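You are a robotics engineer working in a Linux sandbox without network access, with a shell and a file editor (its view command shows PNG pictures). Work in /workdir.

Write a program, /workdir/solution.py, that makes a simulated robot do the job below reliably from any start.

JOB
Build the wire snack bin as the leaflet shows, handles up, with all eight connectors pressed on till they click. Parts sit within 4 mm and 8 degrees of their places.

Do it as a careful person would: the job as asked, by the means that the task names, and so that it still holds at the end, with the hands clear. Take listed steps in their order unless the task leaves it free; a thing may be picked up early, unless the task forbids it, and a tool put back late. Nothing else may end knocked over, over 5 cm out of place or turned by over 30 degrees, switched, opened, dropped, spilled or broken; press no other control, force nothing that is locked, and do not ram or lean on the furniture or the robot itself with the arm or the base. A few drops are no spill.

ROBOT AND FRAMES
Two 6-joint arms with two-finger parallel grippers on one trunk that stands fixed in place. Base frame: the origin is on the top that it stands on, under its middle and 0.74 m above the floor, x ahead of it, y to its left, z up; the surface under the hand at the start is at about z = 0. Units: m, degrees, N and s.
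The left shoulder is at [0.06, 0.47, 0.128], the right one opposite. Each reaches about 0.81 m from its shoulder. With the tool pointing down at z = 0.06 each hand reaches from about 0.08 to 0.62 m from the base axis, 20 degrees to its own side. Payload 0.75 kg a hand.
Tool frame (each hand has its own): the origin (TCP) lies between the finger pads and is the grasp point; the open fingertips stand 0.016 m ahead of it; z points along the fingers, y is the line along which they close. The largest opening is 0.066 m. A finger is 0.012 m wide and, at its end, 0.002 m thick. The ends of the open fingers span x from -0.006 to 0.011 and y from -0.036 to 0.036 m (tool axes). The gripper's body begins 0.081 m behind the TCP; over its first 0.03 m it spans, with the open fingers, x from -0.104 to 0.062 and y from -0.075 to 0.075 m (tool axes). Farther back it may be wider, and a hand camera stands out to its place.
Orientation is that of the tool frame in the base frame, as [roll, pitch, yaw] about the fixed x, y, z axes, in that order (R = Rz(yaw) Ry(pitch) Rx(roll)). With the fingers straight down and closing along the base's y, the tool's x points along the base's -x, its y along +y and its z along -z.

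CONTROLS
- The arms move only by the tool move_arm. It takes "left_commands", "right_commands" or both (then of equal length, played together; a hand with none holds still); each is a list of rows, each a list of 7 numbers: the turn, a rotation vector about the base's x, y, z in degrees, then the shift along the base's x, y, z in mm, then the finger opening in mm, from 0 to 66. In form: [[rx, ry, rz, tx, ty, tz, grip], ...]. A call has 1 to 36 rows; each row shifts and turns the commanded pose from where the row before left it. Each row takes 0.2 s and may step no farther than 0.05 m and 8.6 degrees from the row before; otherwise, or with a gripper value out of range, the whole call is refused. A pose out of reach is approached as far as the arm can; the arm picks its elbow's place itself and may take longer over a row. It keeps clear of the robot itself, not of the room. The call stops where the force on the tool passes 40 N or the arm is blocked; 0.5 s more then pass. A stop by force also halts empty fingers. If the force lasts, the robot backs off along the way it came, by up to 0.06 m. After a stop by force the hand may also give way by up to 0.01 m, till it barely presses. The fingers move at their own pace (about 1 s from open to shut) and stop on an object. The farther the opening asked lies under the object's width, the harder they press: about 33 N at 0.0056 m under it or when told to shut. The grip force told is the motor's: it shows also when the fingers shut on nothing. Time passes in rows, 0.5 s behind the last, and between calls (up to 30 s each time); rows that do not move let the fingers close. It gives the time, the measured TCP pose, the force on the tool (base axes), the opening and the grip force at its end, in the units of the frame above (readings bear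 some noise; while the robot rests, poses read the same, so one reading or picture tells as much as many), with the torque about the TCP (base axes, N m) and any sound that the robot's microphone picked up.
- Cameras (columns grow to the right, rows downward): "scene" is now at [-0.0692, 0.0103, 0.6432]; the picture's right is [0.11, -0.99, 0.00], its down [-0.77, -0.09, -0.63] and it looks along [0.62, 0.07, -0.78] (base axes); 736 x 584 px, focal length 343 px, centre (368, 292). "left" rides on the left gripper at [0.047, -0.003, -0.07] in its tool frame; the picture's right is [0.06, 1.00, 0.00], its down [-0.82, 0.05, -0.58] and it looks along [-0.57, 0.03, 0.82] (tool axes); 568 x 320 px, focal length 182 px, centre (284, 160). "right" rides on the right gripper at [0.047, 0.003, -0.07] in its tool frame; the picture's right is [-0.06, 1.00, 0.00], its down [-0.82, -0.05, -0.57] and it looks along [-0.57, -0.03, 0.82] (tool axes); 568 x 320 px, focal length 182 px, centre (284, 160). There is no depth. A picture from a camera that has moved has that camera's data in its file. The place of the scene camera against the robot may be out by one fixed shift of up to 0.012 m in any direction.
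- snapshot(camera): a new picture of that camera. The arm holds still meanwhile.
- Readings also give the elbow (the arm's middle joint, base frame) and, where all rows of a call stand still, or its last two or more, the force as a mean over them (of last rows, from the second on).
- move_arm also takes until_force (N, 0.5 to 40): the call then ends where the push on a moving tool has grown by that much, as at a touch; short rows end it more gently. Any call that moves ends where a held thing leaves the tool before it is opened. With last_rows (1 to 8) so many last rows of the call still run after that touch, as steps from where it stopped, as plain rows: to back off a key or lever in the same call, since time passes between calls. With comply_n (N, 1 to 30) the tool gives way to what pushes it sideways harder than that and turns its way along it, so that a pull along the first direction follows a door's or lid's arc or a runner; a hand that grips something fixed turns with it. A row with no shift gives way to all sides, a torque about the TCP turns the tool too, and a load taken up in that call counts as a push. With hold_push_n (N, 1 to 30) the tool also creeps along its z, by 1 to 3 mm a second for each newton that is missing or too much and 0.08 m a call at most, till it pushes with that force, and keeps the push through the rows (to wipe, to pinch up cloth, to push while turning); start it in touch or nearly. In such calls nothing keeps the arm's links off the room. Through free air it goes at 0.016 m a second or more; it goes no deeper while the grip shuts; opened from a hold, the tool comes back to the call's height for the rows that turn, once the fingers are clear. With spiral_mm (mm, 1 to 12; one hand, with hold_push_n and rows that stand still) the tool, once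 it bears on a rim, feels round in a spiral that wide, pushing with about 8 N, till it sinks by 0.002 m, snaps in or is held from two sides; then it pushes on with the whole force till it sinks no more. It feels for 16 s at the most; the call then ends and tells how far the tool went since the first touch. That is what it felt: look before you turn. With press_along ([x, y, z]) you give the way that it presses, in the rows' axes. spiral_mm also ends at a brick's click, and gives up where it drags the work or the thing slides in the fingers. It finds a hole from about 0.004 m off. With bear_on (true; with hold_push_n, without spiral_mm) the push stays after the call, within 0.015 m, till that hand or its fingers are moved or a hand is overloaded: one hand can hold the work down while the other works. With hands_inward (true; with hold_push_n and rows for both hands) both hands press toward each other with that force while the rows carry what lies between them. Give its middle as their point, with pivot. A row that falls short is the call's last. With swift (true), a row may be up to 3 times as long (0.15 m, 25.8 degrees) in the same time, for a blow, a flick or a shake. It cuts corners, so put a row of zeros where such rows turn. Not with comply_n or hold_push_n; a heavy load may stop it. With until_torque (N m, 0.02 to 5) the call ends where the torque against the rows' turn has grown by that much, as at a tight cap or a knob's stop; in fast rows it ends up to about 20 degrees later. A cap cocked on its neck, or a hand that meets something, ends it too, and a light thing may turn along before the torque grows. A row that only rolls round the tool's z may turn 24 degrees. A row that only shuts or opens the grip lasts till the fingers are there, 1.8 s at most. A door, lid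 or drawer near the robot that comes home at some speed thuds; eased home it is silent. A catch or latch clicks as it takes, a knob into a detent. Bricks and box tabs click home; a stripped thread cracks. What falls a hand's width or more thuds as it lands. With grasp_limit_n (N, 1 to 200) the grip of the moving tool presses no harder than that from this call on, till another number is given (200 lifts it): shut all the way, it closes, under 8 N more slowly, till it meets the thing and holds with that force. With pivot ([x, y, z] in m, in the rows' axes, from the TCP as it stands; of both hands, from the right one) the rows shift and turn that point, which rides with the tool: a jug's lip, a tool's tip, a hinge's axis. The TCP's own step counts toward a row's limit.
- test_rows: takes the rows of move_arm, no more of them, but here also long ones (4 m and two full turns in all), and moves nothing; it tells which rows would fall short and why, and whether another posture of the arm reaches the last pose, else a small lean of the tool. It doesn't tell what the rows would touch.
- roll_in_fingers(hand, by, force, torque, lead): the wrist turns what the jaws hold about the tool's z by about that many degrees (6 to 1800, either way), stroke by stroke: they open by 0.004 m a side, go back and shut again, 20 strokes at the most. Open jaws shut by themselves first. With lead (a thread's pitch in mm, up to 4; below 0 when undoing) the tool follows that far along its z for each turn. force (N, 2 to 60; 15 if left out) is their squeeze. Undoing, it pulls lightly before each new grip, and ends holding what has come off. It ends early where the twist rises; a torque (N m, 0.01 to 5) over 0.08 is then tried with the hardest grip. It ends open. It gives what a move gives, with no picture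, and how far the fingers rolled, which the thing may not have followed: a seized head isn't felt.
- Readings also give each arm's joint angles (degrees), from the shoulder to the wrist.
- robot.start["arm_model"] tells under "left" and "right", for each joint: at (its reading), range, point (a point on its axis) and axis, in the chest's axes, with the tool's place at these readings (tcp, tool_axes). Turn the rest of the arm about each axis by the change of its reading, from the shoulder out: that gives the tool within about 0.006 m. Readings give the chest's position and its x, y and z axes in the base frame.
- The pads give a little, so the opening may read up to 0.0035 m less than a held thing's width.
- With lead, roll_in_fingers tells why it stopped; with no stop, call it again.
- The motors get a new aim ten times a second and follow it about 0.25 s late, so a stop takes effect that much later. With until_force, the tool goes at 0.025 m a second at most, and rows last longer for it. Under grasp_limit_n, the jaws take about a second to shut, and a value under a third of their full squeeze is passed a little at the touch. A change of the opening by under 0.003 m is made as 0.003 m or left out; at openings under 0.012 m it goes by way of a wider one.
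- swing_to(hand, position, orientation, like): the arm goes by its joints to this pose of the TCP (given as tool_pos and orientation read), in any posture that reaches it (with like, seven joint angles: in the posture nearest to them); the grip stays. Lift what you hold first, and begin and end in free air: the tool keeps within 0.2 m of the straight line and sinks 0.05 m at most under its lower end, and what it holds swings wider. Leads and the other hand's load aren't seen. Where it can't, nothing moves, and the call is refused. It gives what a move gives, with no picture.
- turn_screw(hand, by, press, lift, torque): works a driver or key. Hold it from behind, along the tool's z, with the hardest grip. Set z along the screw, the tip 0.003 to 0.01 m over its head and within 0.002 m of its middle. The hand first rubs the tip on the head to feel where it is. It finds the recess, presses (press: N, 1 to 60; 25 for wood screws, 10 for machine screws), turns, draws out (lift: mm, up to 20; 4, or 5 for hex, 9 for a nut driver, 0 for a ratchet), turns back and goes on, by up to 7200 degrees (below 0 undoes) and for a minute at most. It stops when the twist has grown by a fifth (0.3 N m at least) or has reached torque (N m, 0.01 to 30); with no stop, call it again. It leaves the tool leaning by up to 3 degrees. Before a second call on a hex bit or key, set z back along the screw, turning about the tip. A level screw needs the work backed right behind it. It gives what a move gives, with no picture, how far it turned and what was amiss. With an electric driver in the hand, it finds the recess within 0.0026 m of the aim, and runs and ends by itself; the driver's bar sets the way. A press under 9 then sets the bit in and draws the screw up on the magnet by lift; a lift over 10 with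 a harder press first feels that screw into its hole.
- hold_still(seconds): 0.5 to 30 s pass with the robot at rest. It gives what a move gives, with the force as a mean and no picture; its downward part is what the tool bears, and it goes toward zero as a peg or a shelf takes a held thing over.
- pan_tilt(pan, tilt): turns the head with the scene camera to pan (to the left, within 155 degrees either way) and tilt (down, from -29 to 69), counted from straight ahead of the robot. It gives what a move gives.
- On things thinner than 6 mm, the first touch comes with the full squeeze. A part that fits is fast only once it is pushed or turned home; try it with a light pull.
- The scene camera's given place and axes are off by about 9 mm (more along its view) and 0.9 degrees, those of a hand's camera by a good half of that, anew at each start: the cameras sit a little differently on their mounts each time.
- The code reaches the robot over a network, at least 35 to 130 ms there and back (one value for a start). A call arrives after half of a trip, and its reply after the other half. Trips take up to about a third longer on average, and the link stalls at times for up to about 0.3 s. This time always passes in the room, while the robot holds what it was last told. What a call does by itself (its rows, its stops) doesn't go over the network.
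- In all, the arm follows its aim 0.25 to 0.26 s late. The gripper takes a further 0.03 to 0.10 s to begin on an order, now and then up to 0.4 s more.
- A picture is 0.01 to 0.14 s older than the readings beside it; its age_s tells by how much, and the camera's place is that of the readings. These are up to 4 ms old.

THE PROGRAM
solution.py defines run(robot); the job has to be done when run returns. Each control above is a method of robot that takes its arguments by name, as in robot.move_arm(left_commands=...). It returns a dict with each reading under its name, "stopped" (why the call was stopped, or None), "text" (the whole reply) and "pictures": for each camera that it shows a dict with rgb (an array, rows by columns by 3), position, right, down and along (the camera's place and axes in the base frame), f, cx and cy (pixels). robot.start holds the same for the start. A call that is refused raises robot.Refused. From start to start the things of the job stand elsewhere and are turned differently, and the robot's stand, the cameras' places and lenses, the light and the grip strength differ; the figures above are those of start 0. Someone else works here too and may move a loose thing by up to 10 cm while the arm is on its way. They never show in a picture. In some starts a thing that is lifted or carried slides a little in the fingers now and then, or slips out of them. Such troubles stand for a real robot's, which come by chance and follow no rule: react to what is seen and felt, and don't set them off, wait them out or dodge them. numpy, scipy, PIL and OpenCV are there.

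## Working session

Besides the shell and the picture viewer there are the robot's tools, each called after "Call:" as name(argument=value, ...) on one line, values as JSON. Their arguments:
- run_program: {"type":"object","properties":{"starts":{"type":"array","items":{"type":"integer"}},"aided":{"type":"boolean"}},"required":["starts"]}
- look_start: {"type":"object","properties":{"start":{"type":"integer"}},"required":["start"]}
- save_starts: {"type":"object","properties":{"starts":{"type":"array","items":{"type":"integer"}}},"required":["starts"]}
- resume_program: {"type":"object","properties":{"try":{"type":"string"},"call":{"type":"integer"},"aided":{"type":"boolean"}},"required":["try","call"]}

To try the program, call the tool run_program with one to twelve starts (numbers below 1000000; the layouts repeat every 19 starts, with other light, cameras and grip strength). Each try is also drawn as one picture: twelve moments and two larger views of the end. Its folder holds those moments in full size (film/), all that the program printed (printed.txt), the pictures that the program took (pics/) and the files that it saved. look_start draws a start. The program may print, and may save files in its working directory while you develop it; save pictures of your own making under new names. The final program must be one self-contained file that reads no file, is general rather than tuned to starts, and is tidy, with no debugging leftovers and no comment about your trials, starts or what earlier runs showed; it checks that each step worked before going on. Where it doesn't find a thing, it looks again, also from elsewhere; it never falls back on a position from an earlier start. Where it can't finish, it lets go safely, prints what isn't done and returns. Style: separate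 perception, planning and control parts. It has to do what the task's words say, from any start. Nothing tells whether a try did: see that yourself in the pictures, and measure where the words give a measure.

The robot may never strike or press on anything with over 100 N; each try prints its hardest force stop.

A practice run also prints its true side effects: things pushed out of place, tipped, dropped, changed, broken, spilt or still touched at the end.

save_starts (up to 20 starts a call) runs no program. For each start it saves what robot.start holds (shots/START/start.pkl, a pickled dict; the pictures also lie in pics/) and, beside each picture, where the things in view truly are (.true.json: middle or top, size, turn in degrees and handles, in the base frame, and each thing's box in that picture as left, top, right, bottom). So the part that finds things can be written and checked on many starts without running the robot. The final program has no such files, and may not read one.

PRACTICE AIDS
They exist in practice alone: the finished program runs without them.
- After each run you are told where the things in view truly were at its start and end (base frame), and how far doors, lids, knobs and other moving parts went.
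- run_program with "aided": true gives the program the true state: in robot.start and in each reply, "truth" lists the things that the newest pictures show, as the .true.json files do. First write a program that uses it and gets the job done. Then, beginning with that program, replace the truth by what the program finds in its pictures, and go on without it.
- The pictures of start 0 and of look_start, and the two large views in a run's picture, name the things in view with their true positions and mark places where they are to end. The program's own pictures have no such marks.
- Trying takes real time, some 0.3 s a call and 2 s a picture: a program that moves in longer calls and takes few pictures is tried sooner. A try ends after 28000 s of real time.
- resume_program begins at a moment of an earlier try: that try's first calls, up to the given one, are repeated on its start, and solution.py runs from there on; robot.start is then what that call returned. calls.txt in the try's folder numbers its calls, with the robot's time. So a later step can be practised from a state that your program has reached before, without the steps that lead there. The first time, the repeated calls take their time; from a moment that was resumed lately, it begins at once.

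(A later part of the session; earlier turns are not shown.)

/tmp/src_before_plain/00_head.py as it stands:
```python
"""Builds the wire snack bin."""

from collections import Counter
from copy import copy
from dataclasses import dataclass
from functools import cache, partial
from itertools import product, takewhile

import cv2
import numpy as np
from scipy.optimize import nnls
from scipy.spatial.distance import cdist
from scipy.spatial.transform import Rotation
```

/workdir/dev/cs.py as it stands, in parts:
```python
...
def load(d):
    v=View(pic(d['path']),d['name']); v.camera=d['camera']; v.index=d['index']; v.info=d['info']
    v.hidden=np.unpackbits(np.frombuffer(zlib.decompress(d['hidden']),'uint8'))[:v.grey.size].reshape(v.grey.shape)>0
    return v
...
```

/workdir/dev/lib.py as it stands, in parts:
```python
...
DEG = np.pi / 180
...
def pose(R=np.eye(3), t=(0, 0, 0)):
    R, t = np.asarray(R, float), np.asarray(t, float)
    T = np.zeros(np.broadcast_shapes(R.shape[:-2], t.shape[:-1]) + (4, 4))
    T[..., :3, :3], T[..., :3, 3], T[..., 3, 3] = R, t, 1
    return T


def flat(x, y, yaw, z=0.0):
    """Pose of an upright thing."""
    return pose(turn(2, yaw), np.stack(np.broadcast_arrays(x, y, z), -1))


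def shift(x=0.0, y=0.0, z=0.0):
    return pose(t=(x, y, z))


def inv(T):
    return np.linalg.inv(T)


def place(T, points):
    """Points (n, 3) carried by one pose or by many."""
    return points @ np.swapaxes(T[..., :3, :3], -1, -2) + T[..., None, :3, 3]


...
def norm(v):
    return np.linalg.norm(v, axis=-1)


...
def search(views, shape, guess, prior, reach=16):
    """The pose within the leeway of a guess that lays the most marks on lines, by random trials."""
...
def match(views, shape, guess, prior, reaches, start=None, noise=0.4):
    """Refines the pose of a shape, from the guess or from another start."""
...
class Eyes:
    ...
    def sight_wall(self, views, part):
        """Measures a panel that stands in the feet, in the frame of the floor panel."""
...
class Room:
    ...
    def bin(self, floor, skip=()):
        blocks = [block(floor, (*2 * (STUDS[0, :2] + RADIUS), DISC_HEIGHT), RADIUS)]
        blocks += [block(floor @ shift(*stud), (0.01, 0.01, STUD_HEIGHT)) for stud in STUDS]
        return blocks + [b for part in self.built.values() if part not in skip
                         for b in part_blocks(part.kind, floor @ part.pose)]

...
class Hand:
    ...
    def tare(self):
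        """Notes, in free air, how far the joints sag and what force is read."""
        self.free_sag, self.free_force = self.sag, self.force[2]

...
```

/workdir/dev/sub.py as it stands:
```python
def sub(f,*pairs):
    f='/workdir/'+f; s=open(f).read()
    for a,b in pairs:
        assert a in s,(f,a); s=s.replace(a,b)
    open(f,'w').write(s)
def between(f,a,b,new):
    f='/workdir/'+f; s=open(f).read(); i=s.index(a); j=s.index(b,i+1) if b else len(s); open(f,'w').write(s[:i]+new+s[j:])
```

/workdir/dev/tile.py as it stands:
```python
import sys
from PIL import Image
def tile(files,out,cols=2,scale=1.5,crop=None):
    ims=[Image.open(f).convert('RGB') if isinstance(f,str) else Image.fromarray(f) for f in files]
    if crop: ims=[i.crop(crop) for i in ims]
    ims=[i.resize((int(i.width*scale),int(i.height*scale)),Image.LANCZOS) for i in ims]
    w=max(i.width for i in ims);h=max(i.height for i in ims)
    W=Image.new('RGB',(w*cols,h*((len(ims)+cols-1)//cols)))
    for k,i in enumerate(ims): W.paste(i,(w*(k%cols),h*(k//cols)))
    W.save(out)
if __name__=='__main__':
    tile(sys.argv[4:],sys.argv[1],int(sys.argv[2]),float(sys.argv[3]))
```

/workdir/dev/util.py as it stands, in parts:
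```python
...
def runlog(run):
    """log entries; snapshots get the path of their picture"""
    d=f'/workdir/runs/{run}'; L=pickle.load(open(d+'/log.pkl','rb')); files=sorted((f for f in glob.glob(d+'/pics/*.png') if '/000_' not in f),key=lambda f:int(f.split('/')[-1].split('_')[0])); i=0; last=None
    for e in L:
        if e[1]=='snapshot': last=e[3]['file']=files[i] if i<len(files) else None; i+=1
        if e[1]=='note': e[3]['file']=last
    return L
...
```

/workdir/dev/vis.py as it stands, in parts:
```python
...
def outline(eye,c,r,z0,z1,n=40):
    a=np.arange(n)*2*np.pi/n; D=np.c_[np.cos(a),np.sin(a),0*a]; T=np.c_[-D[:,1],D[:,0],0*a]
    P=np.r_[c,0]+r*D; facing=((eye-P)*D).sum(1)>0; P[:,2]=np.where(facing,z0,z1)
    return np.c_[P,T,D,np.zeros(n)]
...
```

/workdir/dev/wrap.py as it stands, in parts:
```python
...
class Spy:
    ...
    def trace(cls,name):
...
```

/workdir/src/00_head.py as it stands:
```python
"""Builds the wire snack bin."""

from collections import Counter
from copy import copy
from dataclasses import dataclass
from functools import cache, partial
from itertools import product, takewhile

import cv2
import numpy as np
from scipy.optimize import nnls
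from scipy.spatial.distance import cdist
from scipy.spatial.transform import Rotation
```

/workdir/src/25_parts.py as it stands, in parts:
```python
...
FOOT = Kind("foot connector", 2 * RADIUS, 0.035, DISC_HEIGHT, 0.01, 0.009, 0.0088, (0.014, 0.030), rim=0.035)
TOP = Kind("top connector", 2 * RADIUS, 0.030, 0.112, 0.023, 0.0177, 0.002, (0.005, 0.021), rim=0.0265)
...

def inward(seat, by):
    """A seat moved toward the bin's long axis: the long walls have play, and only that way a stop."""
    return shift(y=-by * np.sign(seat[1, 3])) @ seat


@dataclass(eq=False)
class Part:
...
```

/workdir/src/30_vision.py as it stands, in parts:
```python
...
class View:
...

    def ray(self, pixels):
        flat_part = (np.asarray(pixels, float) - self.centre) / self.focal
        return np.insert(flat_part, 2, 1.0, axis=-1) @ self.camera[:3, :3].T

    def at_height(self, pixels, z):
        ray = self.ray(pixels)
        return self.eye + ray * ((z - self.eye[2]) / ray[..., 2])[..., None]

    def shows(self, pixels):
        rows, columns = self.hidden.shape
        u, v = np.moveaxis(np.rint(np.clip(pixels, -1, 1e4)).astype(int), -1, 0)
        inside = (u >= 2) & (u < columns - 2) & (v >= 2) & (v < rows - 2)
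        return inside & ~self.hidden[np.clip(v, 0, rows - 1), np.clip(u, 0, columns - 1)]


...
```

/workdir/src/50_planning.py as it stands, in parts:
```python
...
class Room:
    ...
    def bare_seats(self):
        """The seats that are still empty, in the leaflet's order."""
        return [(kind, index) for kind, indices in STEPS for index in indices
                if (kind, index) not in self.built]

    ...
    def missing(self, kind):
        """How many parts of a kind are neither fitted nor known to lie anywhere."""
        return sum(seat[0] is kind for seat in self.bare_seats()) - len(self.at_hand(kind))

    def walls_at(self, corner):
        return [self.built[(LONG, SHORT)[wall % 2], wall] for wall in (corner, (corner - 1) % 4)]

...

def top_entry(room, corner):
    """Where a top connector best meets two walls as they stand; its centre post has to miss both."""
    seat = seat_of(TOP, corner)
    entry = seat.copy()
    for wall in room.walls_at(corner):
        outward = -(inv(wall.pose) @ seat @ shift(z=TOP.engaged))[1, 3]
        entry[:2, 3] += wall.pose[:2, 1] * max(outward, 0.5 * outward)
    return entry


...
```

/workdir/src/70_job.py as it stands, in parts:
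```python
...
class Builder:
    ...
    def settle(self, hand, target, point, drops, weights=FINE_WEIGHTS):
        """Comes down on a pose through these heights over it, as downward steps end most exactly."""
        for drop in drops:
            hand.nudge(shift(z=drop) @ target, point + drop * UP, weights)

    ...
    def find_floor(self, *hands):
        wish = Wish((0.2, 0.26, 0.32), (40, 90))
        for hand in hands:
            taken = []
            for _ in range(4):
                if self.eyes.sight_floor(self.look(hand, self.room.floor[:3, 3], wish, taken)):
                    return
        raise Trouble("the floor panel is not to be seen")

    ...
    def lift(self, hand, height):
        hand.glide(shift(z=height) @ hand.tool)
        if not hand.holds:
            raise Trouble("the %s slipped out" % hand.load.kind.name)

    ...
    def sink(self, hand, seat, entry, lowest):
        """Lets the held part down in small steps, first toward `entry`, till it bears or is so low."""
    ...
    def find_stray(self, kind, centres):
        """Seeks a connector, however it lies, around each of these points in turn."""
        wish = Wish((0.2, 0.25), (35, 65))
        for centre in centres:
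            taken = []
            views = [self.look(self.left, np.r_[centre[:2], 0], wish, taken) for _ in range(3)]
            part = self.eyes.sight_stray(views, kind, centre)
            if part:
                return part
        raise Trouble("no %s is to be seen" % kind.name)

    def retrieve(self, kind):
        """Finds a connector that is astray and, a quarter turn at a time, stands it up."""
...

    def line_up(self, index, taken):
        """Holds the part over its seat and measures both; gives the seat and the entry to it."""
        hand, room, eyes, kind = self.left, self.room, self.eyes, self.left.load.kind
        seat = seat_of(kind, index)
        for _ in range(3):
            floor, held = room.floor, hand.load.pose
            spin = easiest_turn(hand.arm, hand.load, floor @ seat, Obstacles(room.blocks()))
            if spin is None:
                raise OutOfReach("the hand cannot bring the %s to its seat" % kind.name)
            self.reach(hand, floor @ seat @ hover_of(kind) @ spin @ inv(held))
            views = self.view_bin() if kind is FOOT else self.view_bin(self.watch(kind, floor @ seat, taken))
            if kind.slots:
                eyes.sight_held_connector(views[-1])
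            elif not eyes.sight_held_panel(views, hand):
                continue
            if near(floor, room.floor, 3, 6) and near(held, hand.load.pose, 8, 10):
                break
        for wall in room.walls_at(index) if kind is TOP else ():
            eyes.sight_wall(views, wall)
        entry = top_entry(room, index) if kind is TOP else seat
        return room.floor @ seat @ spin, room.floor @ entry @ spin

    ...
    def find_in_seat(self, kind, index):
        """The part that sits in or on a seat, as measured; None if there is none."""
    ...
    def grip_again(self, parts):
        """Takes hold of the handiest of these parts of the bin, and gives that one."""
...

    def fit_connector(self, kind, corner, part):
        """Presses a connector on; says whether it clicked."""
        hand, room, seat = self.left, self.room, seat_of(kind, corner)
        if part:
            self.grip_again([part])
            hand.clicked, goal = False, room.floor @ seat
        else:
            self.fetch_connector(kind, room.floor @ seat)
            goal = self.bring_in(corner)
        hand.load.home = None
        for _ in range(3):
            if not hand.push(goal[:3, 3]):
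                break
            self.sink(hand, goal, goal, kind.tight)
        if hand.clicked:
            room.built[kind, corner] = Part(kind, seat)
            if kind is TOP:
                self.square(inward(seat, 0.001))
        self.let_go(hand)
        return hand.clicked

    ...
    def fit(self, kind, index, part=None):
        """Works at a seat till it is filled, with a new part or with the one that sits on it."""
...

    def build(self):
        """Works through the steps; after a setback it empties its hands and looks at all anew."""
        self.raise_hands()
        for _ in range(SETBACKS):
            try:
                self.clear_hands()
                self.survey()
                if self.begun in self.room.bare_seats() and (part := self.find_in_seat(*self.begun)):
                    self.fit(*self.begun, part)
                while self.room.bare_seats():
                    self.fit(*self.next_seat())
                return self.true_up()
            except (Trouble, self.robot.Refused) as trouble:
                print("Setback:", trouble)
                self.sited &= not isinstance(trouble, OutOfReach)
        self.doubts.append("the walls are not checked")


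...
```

```bash
cd /workdir; cat > /tmp/d3.py <<'E'
from util import *
import re
S=[];N=[]
for d in sorted(glob.glob('runs/01[67]_*')+glob.glob('runs/02[01]_*')):
    T=open(d+'/trace.txt').read().split('\n'); top=False; press=False
    for i,l in enumerate(T):
        m=re.match(r'(\d+) (\w+) ?(\w*)',l)
        if m:
            if m[2]=='fit_connector': top=m[3]=='top'; done=False
            press=m[2]=='press'
        m=re.search(r'F \[ *(\S+) +(\S+) +(\S+) *\].*\((\S+) (\S+) z(\S+) t(\S+) y(\S+)\)',l)
        if m and top and press and not done:
            v=[float(x) for x in m.groups()]; row=(d[5:8]+d[-3:],v[2],np.hypot(v[3],v[4]),v[5],v[6],abs(v[7]))
            if 'snap' in T[i-1]: S.append(row); done=True
            elif v[2]>18 and v[5]<=1: N.append(row)
A=np.array([r[1:] for r in S]); print(len(A),'snap: F off z tilt yaw'); print(np.percentile(A,[5,50,90,97,100],axis=0))
print(Counter((int(round(r[2])),int(r[4])) for r in S)); print('not',Counter((r[0],int(round(r[2])),int(r[3]),int(r[4])) for r in N))
for e in runlog('021_start97'):
    if e[1]=='move_arm' and e[0] in (372,373,375,379,395,397,399,402,405,421,423,427,445,447,451,456,563):
        t=[t for t in e[3]['truth'] if 'tray' not in t['name'] and 'leaf' not in t['name']]; f=[x for x in t if 'floor' in x['name']]
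        if not f: continue
        F=flat(*f[0]['centre'][:2],f[0]['yaw']*DEG); o=[]
        for x in t:
            p=place(inv(F),np.array([x['centre']]))[0]*1000
            if abs(p[0])<130 and abs(p[1])<100 and p[2]>50: o.append('%s[%.0f %.0f %.0f t%d]'%(x['name'][0],*p,x['tilt']))
        print(e[0],e[3]['left_ft_force'][2],e[3].get('heard'),*sorted(o))
E
dev/py /tmp/d3.py; cat dev/t_unsnapped.py | head -20
```

```text
179 snap: F off z tilt yaw
[[13.18  0.    0.    0.    0.  ]
 [17.4   1.41  0.    1.    0.  ]
 [20.8   3.    0.    1.    2.  ]
 [21.9   3.95  0.    2.    2.  ]
 [24.6   6.08  1.    3.    3.  ]]
Counter({(1, 1): 57, (1, 0): 40, (2, 1): 30, (2, 0): 13, (0, 1): 7, (0, 0): 6, (3, 2): 5, (3, 1): 5, (4, 1): 5, (4, 2): 4, (2, 2): 2, (0, 2): 2, (6, 3): 1, (5, 2): 1, (3, 0): 1})
not Counter({('016t51', 1, 0, 1): 2, ('016t54', 2, 1, 3): 2, ('016t61', 1, 1, 1): 2, ('017t62', 2, 1, 1): 2, ('017t63', 6, -1, 5): 2, ('017t68', 1, 1, 2): 2, ('017t72', 2, 1, 1): 2, ('017t80', 1, 1, 1): 2, ('017t80', 1, 1, 2): 2, ('020t86', 1, 1, 1): 2, ('020t91', 0, 1, 1): 2, ('021t97', 2, 0, 2): 2, ('021t97', 3, 0, 3): 2, ('021t97', 4, 0, 4): 2, ('016t51', 1, 1, 2): 1, ('016t51', 0, 1, 1): 1, ('016t51', 2, 1, 1): 1, ('016t52', 1, 0, 2): 1, ('016t52', 4, 1, 1): 1, ('016t53', 2, 1, 1): 1, ('016t53', 2, 1, 0): 1, ('016t56', 2, 1, 1): 1, ('016t57', 1, 1, 1): 1, ('016t59', 2, 1, 2): 1, ('016t61', 4, 1, 2): 1, ('017t60', 3, 1, 0): 1, ('017t60', 3, 1, 1): 1, ('017t60', 2, 1, 1): 1, ('017t62', 3, 1, 1): 1, ('017t63', 5, -1, 3): 1, ('017t63', 4, -1, 5): 1, ('017t63', 7, -1, 5): 1, ('017t63', 10, -1, 6): 1, ('017t65', 2, 1, 2): 1, ('017t65', 1, 1, 2): 1, ('017t66', 0, 1, 2): 1, ('017t66', 2, 1, 1): 1, ('017t68', 1, 1, 1): 1, ('017t78', 2, 1, 1): 1, ('020t63', 0, 1, 1): 1, ('020t80', 2, 0, 3):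 1, ('020t80', 3, 0, 3): 1, ('020t80', 0, 0, 2): 1, ('020t81', 1, 1, 2): 1, ('020t81', 2, 1, 1): 1, ('020t83', 0, 1, 2): 1, ('020t83', 1, 1, 2): 1, ('020t84', 1, 1, 2): 1, ('020t85', 1, 1, 1): 1, ('020t87', 1, 1, 2): 1, ('020t88', 1, 1, 1): 1, ('020t88', 3, 1, 2): 1, ('020t88', 4, 1, 2): 1, ('020t89', 2, 0, 3): 1, ('021t83', 2, 0, 2): 1, ('021t83', 1, 0, 3): 1, ('021t83', 1, 1, 3): 1, ('021t87', 2, 1, 3): 1, ('021t87', 1, 1, 1): 1, ('021t88', 2, 1, 2): 1, ('021t88', 1, 1, 1): 1, ('021t92', 1, 1, 2): 1, ('021t93', 1, 1, 1): 1, ('021t93', 1, 1, 0): 1, ('021t96', 0, 1, 2): 1, ('021t96', 2, 0, 2): 1, ('021t97', 2, 0, 3): 1, ('021t98', 1, 1, 2): 1})
372 9.2 None l[-1 -75 89 t0] l[1 73 89 t1] s[-110 0 78 t0] s[111 -1 77 t0] t[112 -76 133 t3]
373 10.4 None l[-1 -74 89 t0] l[1 73 89 t1] s[-110 0 78 t0] s[111 0 77 t1] t[113 -74 127 t3]
375 20.8 None l[-1 -75 89 t0] l[1 73 89 t1] s[-110 0 78 t0] s[111 -1 77 t1] t[112 -74 127 t2]
379 24.1 None l[-0 74 89 t1] l[-1 -75 89 t0] s[-110 -1 78 t0] s[111 -1 78 t2] t[113 -76 127 t3]
395 1.9 None l[-1 -75 89 t0] l[0 75 89 t0] s[-110 0 78 t0] s[111 -1 78 t1] t[112 -76 127 t4]
397 16.1 None l[-1 -76 89 t1] l[0 75 89 t0] s[-111 1 78 t0] s[111 -2 78 t1] t[111 -78 127 t3]
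399 18.9 None l[-1 -76 89 t1] l[0 75 89 t0] s[-111 1 78 t0] s[111 -1 78 t1] t[111 -78 127 t3]
402 25.2 None l[-1 -75 89 t0] l[0 75 89 t0] s[-111 1 78 t0] s[112 -1 77 t2] t[114 -76 127 t3]
405 26.7 None l[-1 -75 89 t0] l[0 75 89 t0] s[-111 1 78 t0] s[112 0 77 t2] t[114 -75 126 t3]
421 15.9 None l[-0 -76 89 t0] l[1 74 89 t0] s[-110 0 78 t0] s[112 -1 78 t2] t[114 -75 127 t3]
423 19.6 None l[-0 -76 89 t0] l[1 74 89 t0] s[-110 0 78 t0] s[113 0 77 t2] t[115 -76 127 t3]
427 25.4 None l[1 -75 89 t0] l[1 74 89 t0] s[-110 0 78 t0] s[114 0 77 t4] t[117 -75 126 t4]
445 18.5 None l[-0 -75 89 t0] l[1 74 89 t0] s[-110 0 78 t0] s[112 0 77 t2] t[114 -74 127 t3]
447 21.6 None l[1 -75 89 t0] l[1 74 89 t0] s[-110 0 78 t0] s[113 0 77 t3] t[116 -75 127 t3]
451 28.5 None l[-1 -74 89 t0] l[1 74 89 t0] s[-110 0 78 t0] s[113 0 77 t3] t[116 -74 126 t4]
import sys,pickle,re; sys.path.insert(0,'dev')
from util import *
def rel(truth,name):
    fl=[t for t in truth if 'floor' in t['name']]
    if not fl: return 'nofloor'
    F=flat(*fl[0]['centre'][:2],fl[0]['yaw']*DEG); o=['floor z%s t%s'%(fl[0]['foot_top_z'],fl[0]['tilt'])]
    for t in truth:
        p=place(inv(F),np.array([t['centre']]))[0]
        if name in t['name'] and 'tray' not in t['name'] and abs(p[0])<.14 and abs(p[1])<.11:
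            o.append('[%.0f %.0f %.0f y%.0f t%.0f %s]'%(*p*1000,wrap(t['yaw']*DEG-yaw_of(F),np.pi/2)/DEG,t['tilt'],t['foot_top_z']))
    return ' '.join(o)
if __name__=='__main__':
  for run,calls in (('013_start22',(200,236,254,262)),('013_start23',(68,75,76,77,212,247)),('013_start21',(161,162,163,164,165,166,167,168))):
    for e in runlog(run):
        if e[1]=='snapshot' and e[0] in calls: print(run,e[0],rel(e[3]['truth'],'foot'))
```

```bash
cd /workdir; cat > /tmp/d4.py <<'E'
from util import *
import re
S=[];N=[]
def rel(truth,tool):
    ft=np.array([t['centre'] for t in truth if 'foot' in t['name']]); tops=[t for t in truth if 'top conn' in t['name']]; L=[t for t in truth if 'long' in t['name']]; Sh=[t for t in truth if 'short' in t['name']]
    if len(ft)<4 or not tops or len(L)<2 or len(Sh)<2: return None
    top=min(tops,key=lambda t:norm(t['centre']-tool)); c=np.array(top['centre']); f=ft[norm(ft-c).argmin()]; o=ft[np.argsort(norm(ft-f))]
    y=(o[0]-o[1]+o[2]-o[3]); x=(o[0]-o[2]+o[1]-o[3]); x/=norm(x); y/=norm(y); m=ft.mean(0)
    l=min(L,key=lambda t:norm(t['centre']-c)); s=min(Sh,key=lambda t:norm(t['centre']-c))
    return np.array([(c-m)@x-.11,(c-m)@y-.075,(c-l['centre'])@x-.11,(c-s['centre'])@y-.075,c[2]-.127,top['tilt']/1000])*1000
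for d in sorted(glob.glob('runs/01[67]_*')+glob.glob('runs/02[01]_*')):
    run=d[5:]; T=open(d+'/trace.txt').read().split('\n'); L={e[0]:e[3] for e in runlog(run) if e[1]=='move_arm'}; top=False
    for l in T:
        m=re.match(r'(\d+) (\w+) ?(\w*)',l)
        if m and m[2]=='fit_connector': top=m[3]=='top'
        if m and m[2]=='press' and top:
            for n in range(int(m[1])+1,int(m[1])+11):
                if n not in L: break
                e=L[n]; r=rel(e['truth'],np.array(e['left_tool_pos'])); F=e['left_ft_force'][2]
                if r is None: break
                if 'snap' in str(e.get('heard')): S.append([*r,F]); break
                if F>20: N.append((run[:3]+run[-3:],n,*r.round(1),F))
S=np.array(S); print(len(S),'dx dy dx_long dy_short z tilt F'); print(np.percentile(S,[0,3,50,97,100],axis=0))
for r in N:
    if r[-1]>23 or '97' in r[0] and r[-1]>20: print(*r)
E
dev/py /tmp/d4.py | head -60
```

```text
178 dx dy dx_long dy_short z tilt F
[[-1.58 -2.65 -0.78 -1.11  0.    0.   12.1 ]
 [-1.21 -1.83 -0.78 -1.    0.    0.   12.66]
 [ 0.07 -0.06  0.07  0.16  0.    1.   17.4 ]
 [ 1.77  3.08  1.04  3.51  0.    2.   21.9 ]
 [ 2.44  4.75  1.16  5.86  1.    3.   24.6 ]]
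017t63 408 2.6 3.2 3.4 4.0 -1.0 3.0 24.2
017t63 412 4.7 4.0 4.4 3.9 -1.0 5.0 26.1
020t88 424 0.9 1.4 2.1 2.1 4.0 2.0 25.9
020t88 425 -1.0 2.0 0.1 2.0 1.0 2.0 24.3
020t88 426 -2.1 2.9 -0.9 3.0 1.0 2.0 28.5
020t88 442 5.2 -0.6 2.2 -0.8 1.0 3.0 34.4
020t88 443 5.2 -0.6 2.2 -0.8 1.0 3.0 27.0
020t88 445 4.2 -0.7 2.2 -0.9 1.0 3.0 24.5
020t88 446 4.2 -0.7 2.2 -0.8 1.0 3.0 26.4
020t88 447 4.2 -0.7 1.2 -0.9 1.0 3.0 23.2
020t88 448 6.2 -0.5 2.2 -0.7 1.0 3.0 26.2
020t88 449 6.0 0.2 2.2 0.3 1.0 3.0 28.6
020t88 450 4.0 0.1 2.1 0.1 1.0 2.0 23.7
020t88 480 5.4 -1.1 2.2 -0.8 1.0 4.0 34.1
020t88 481 5.4 -1.1 2.2 -0.8 1.0 4.0 28.6
020t88 482 5.4 -1.1 2.2 -0.8 1.0 4.0 23.7
020t88 483 6.4 -1.0 2.2 -0.7 1.0 4.0 24.7
020t88 484 6.2 -0.6 2.2 -0.7 1.0 4.0 25.3
020t88 485 7.2 -0.6 3.2 -0.7 1.0 4.0 23.6
020t88 486 8.1 0.5 3.2 0.4 1.0 4.0 25.1
020t88 487 7.8 0.9 3.2 0.4 1.0 4.0 27.1
020t88 488 6.7 -0.4 2.3 -0.7 1.0 3.0 28.7
021t97 374 2.3 -2.0 3.0 -1.3 0.0 2.0 21.2
021t97 375 2.3 -2.0 3.0 -1.3 0.0 2.0 20.8
021t97 377 3.2 -0.8 3.8 -0.4 0.0 3.0 23.1
021t97 378 2.0 0.1 2.7 0.5 0.0 3.0 25.5
021t97 379 3.0 0.2 3.7 0.6 0.0 3.0 24.1
021t97 380 3.9 1.3 4.5 0.6 0.0 4.0 26.9
021t97 381 3.9 1.3 4.7 0.6 0.0 4.0 26.7
021t97 402 4.0 0.3 4.7 0.6 0.0 3.0 25.2
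021t97 403 4.2 0.5 4.7 0.6 0.0 3.0 24.6
021t97 404 4.5 -0.9 4.8 0.6 0.0 3.0 26.6
021t97 405 4.5 -0.8 4.8 0.6 -1.0 3.0 26.7
021t97 424 5.6 -1.7 5.9 -0.3 -1.0 3.0 20.8
021t97 425 5.6 -1.7 4.8 -0.3 -1.0 4.0 24.4
021t97 426 5.5 -0.7 4.7 0.7 -1.0 3.0 24.4
021t97 427 6.7 -0.9 5.8 -0.3 -1.0 4.0 25.4
021t97 428 6.7 -0.9 6.8 -0.3 -1.0 4.0 24.6
021t97 447 5.5 -0.8 4.8 -0.3 0.0 3.0 21.6
021t97 448 5.6 -1.8 4.9 -1.3 0.0 4.0 24.3
021t97 449 5.6 -1.8 4.9 -1.3 -1.0 4.0 24.0
021t97 450 5.6 -1.8 5.9 -1.4 -1.0 4.0 23.2
021t97 451 5.6 -1.8 6.9 -1.3 -1.0 4.0 28.5
```

```bash
cd /workdir; cat > /tmp/d5.py <<'E'
from sub import *
between('src/25_parts.py','def inward(','@dataclass(eq=False)','''def inward(seat, across, along=0.0):
    """A seat moved toward the bin's middle, across and along the long walls.

    These walls have play and only inward a stop; a top connector clicks only snug against their end."""
    return shift(*-np.sign(seat[:2, 3]) * [along, across]) @ seat


''')
sub('src/50_planning.py',
('''def top_entry(room, corner):
    """Where a top connector best meets two walls as they stand; its centre post has to miss both."""''',
'''def top_entry(room, corner, trust):
    """Where a top connector best meets two walls as they are seen; its centre post has to miss both."""'''),
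('wall.pose[:2, 1] * max(outward, 0.5 * outward)','wall.pose[:2, 1] * trust * max(outward, 0.5 * outward)'))
sub('src/70_job.py',
('def line_up(self, index, taken):','def line_up(self, index, taken, trust):'),
('''        for wall in room.walls_at(index) if kind is TOP else ():
            eyes.sight_wall(views, wall)
        entry = top_entry(room, index) if kind is TOP else seat
''','''        entry = seat
        if kind is TOP:
            for wall in room.walls_at(index):
                eyes.sight_wall(views, wall)
            seat, entry = inward(seat, 0, 0.0008), top_entry(room, index, trust)
'''),
('''        for _ in range(4):
            seat, entry = self.line_up(index, taken)
''','''        for trust in 1, 0.4, 1, 0:
            seat, entry = self.line_up(index, taken, trust)
'''),
('''        if part:
            self.grip_again([part])
            hand.clicked, goal = False, room.floor @ seat
        else:
''','''        if part:
            goal = self.reseat(part, seat)
        else:
'''),
('''    def fit_connector(self''','''    def reseat(self, part, seat):
        """Grips a connector that has not clicked and sets a top one down afresh; gives its seat."""
        hand = self.left
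        self.grip_again([part])
        hand.clicked = False
        if part.kind is FOOT:
            return self.room.floor @ seat
        goal = self.room.floor @ inward(seat, 0, 0.002)
        self.lift(hand, 0.009)
        self.settle(hand, goal @ inv(hand.load.pose), goal[:3, 3], (0.008, 0.007, 0.006))
        hand.tare()
        self.sink(hand, goal, goal, TOP.tight)
        return goal

    def fit_connector(self'''),
('''                if self.begun in self.room.bare_seats() and (part := self.find_in_seat(*self.begun)):
                    self.fit(*self.begun, part)
''','''                self.finish_begun()
'''),
('''    def build(self):''','''    def finish_begun(self):
        """Takes up the work on a part that was left on its seat, if there is one."""
        if self.begun in self.room.bare_seats() and self.room.missing(self.begun[0]):
            part = self.find_in_seat(*self.begun)
            if part:
                self.fit(*self.begun, part)

    def build(self):'''))
E
dev/py /tmp/d5.py; dev/build.sh; python -c "import solution"; awk 'length>100' solution.py | wc -l; awk 'length>110{print FILENAME":"FNR": "$0}' src/*.py; python - <<'E'
import ast,re
src=open('/workdir/solution.py').read(); t=ast.parse(src); names=[]
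for n in ast.walk(t):
    if isinstance(n,(ast.FunctionDef,ast.ClassDef)): names.append(n.name)
    if isinstance(n,ast.Assign):
        for x in n.targets:
            for y in ast.walk(x):
                if isinstance(y,ast.Name): names.append(y.id)
                if isinstance(y,ast.Attribute): names.append(y.attr)
    if isinstance(n,(ast.Import,ast.ImportFrom)): names+=[(a.asname or a.name) for a in n.names]
print([n for n in set(names) if len(re.findall(r'\b%s\b'%re.escape(n),src))<2])
for f in ast.walk(t):
    if isinstance(f,ast.FunctionDef):
        used={y.id for y in ast.walk(f) if isinstance(y,ast.Name) and isinstance(y.ctx,ast.Load)}
        un=[a.arg for a in f.args.args if a.arg not in used and a.arg!='self']+[y.id for y in ast.walk(f) if isinstance(y,ast.Name) and isinstance(y.ctx,ast.Store) and y.id not in used and y.id!='_']
        if un: print(f.name,un)
E
grep -n -i -E "open\(|pickle|truth|start [0-9]|debug|todo" solution.py
```

```text
66
src/45_eyes.py:79:         if found.share < 0.55 or outline.share < (0.58 if usual else 0.7) or outline.count < (28 if usual else 50):
['at_height']
```

```bash
cd /workdir; cat > /tmp/d6.py <<'E'
from sub import *
between('src/30_vision.py','    def at_height(','    def shows(','')
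between('src/30_vision.py','    def ray(','    def shows(','')
sub('src/45_eyes.py',
('''        if found.share < 0.55 or outline.share < (0.58 if usual else 0.7) or outline.count < (28 if usual else 50):
''','''        least_share, least_count = (0.58, 28) if usual else (0.7, 50)
        if found.share < 0.55 or outline.share < least_share or outline.count < least_count:
'''))
sub('src/00_head.py',('"""Builds the wire snack bin."""','''"""Builds the wire snack bin: four feet, two long walls, two short walls and four top connectors.

The arms and cameras are first calibrated on the floor panel. The left hand then fits every part,
while the right hand passes it the panels and watches. The file runs from geometry and the kit's
measures through perception, planning and control to the job itself.
"""'''))
E
grep -n "\.ray(" src/*.py; dev/py /tmp/d6.py; dev/build.sh; python -c "import solution"; grep -c "\.ray(\|at_height" solution.py; rm -rf src_bak_022; cp -r src src_bak_022; cp solution.py sol_022.py; tail -15 solution.py
```

```text
src/30_vision.py:37:        ray = self.ray(pixels)
0
                print("Setback:", trouble)
                self.sited &= not isinstance(trouble, OutOfReach)
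        self.doubts.append("the walls are not checked")


def run(robot):
    builder = Builder(robot)
    try:
        builder.build()
        builder.clear_hands()
    except (Trouble, robot.Refused) as trouble:
        print("Stopped:", trouble)
    undone = ["a %s is not fitted" % kind.name for kind, _ in builder.room.bare_seats()]
    print("Not done: " + "; ".join(undone + builder.doubts) if undone or builder.doubts
          else "The bin is built.")
```

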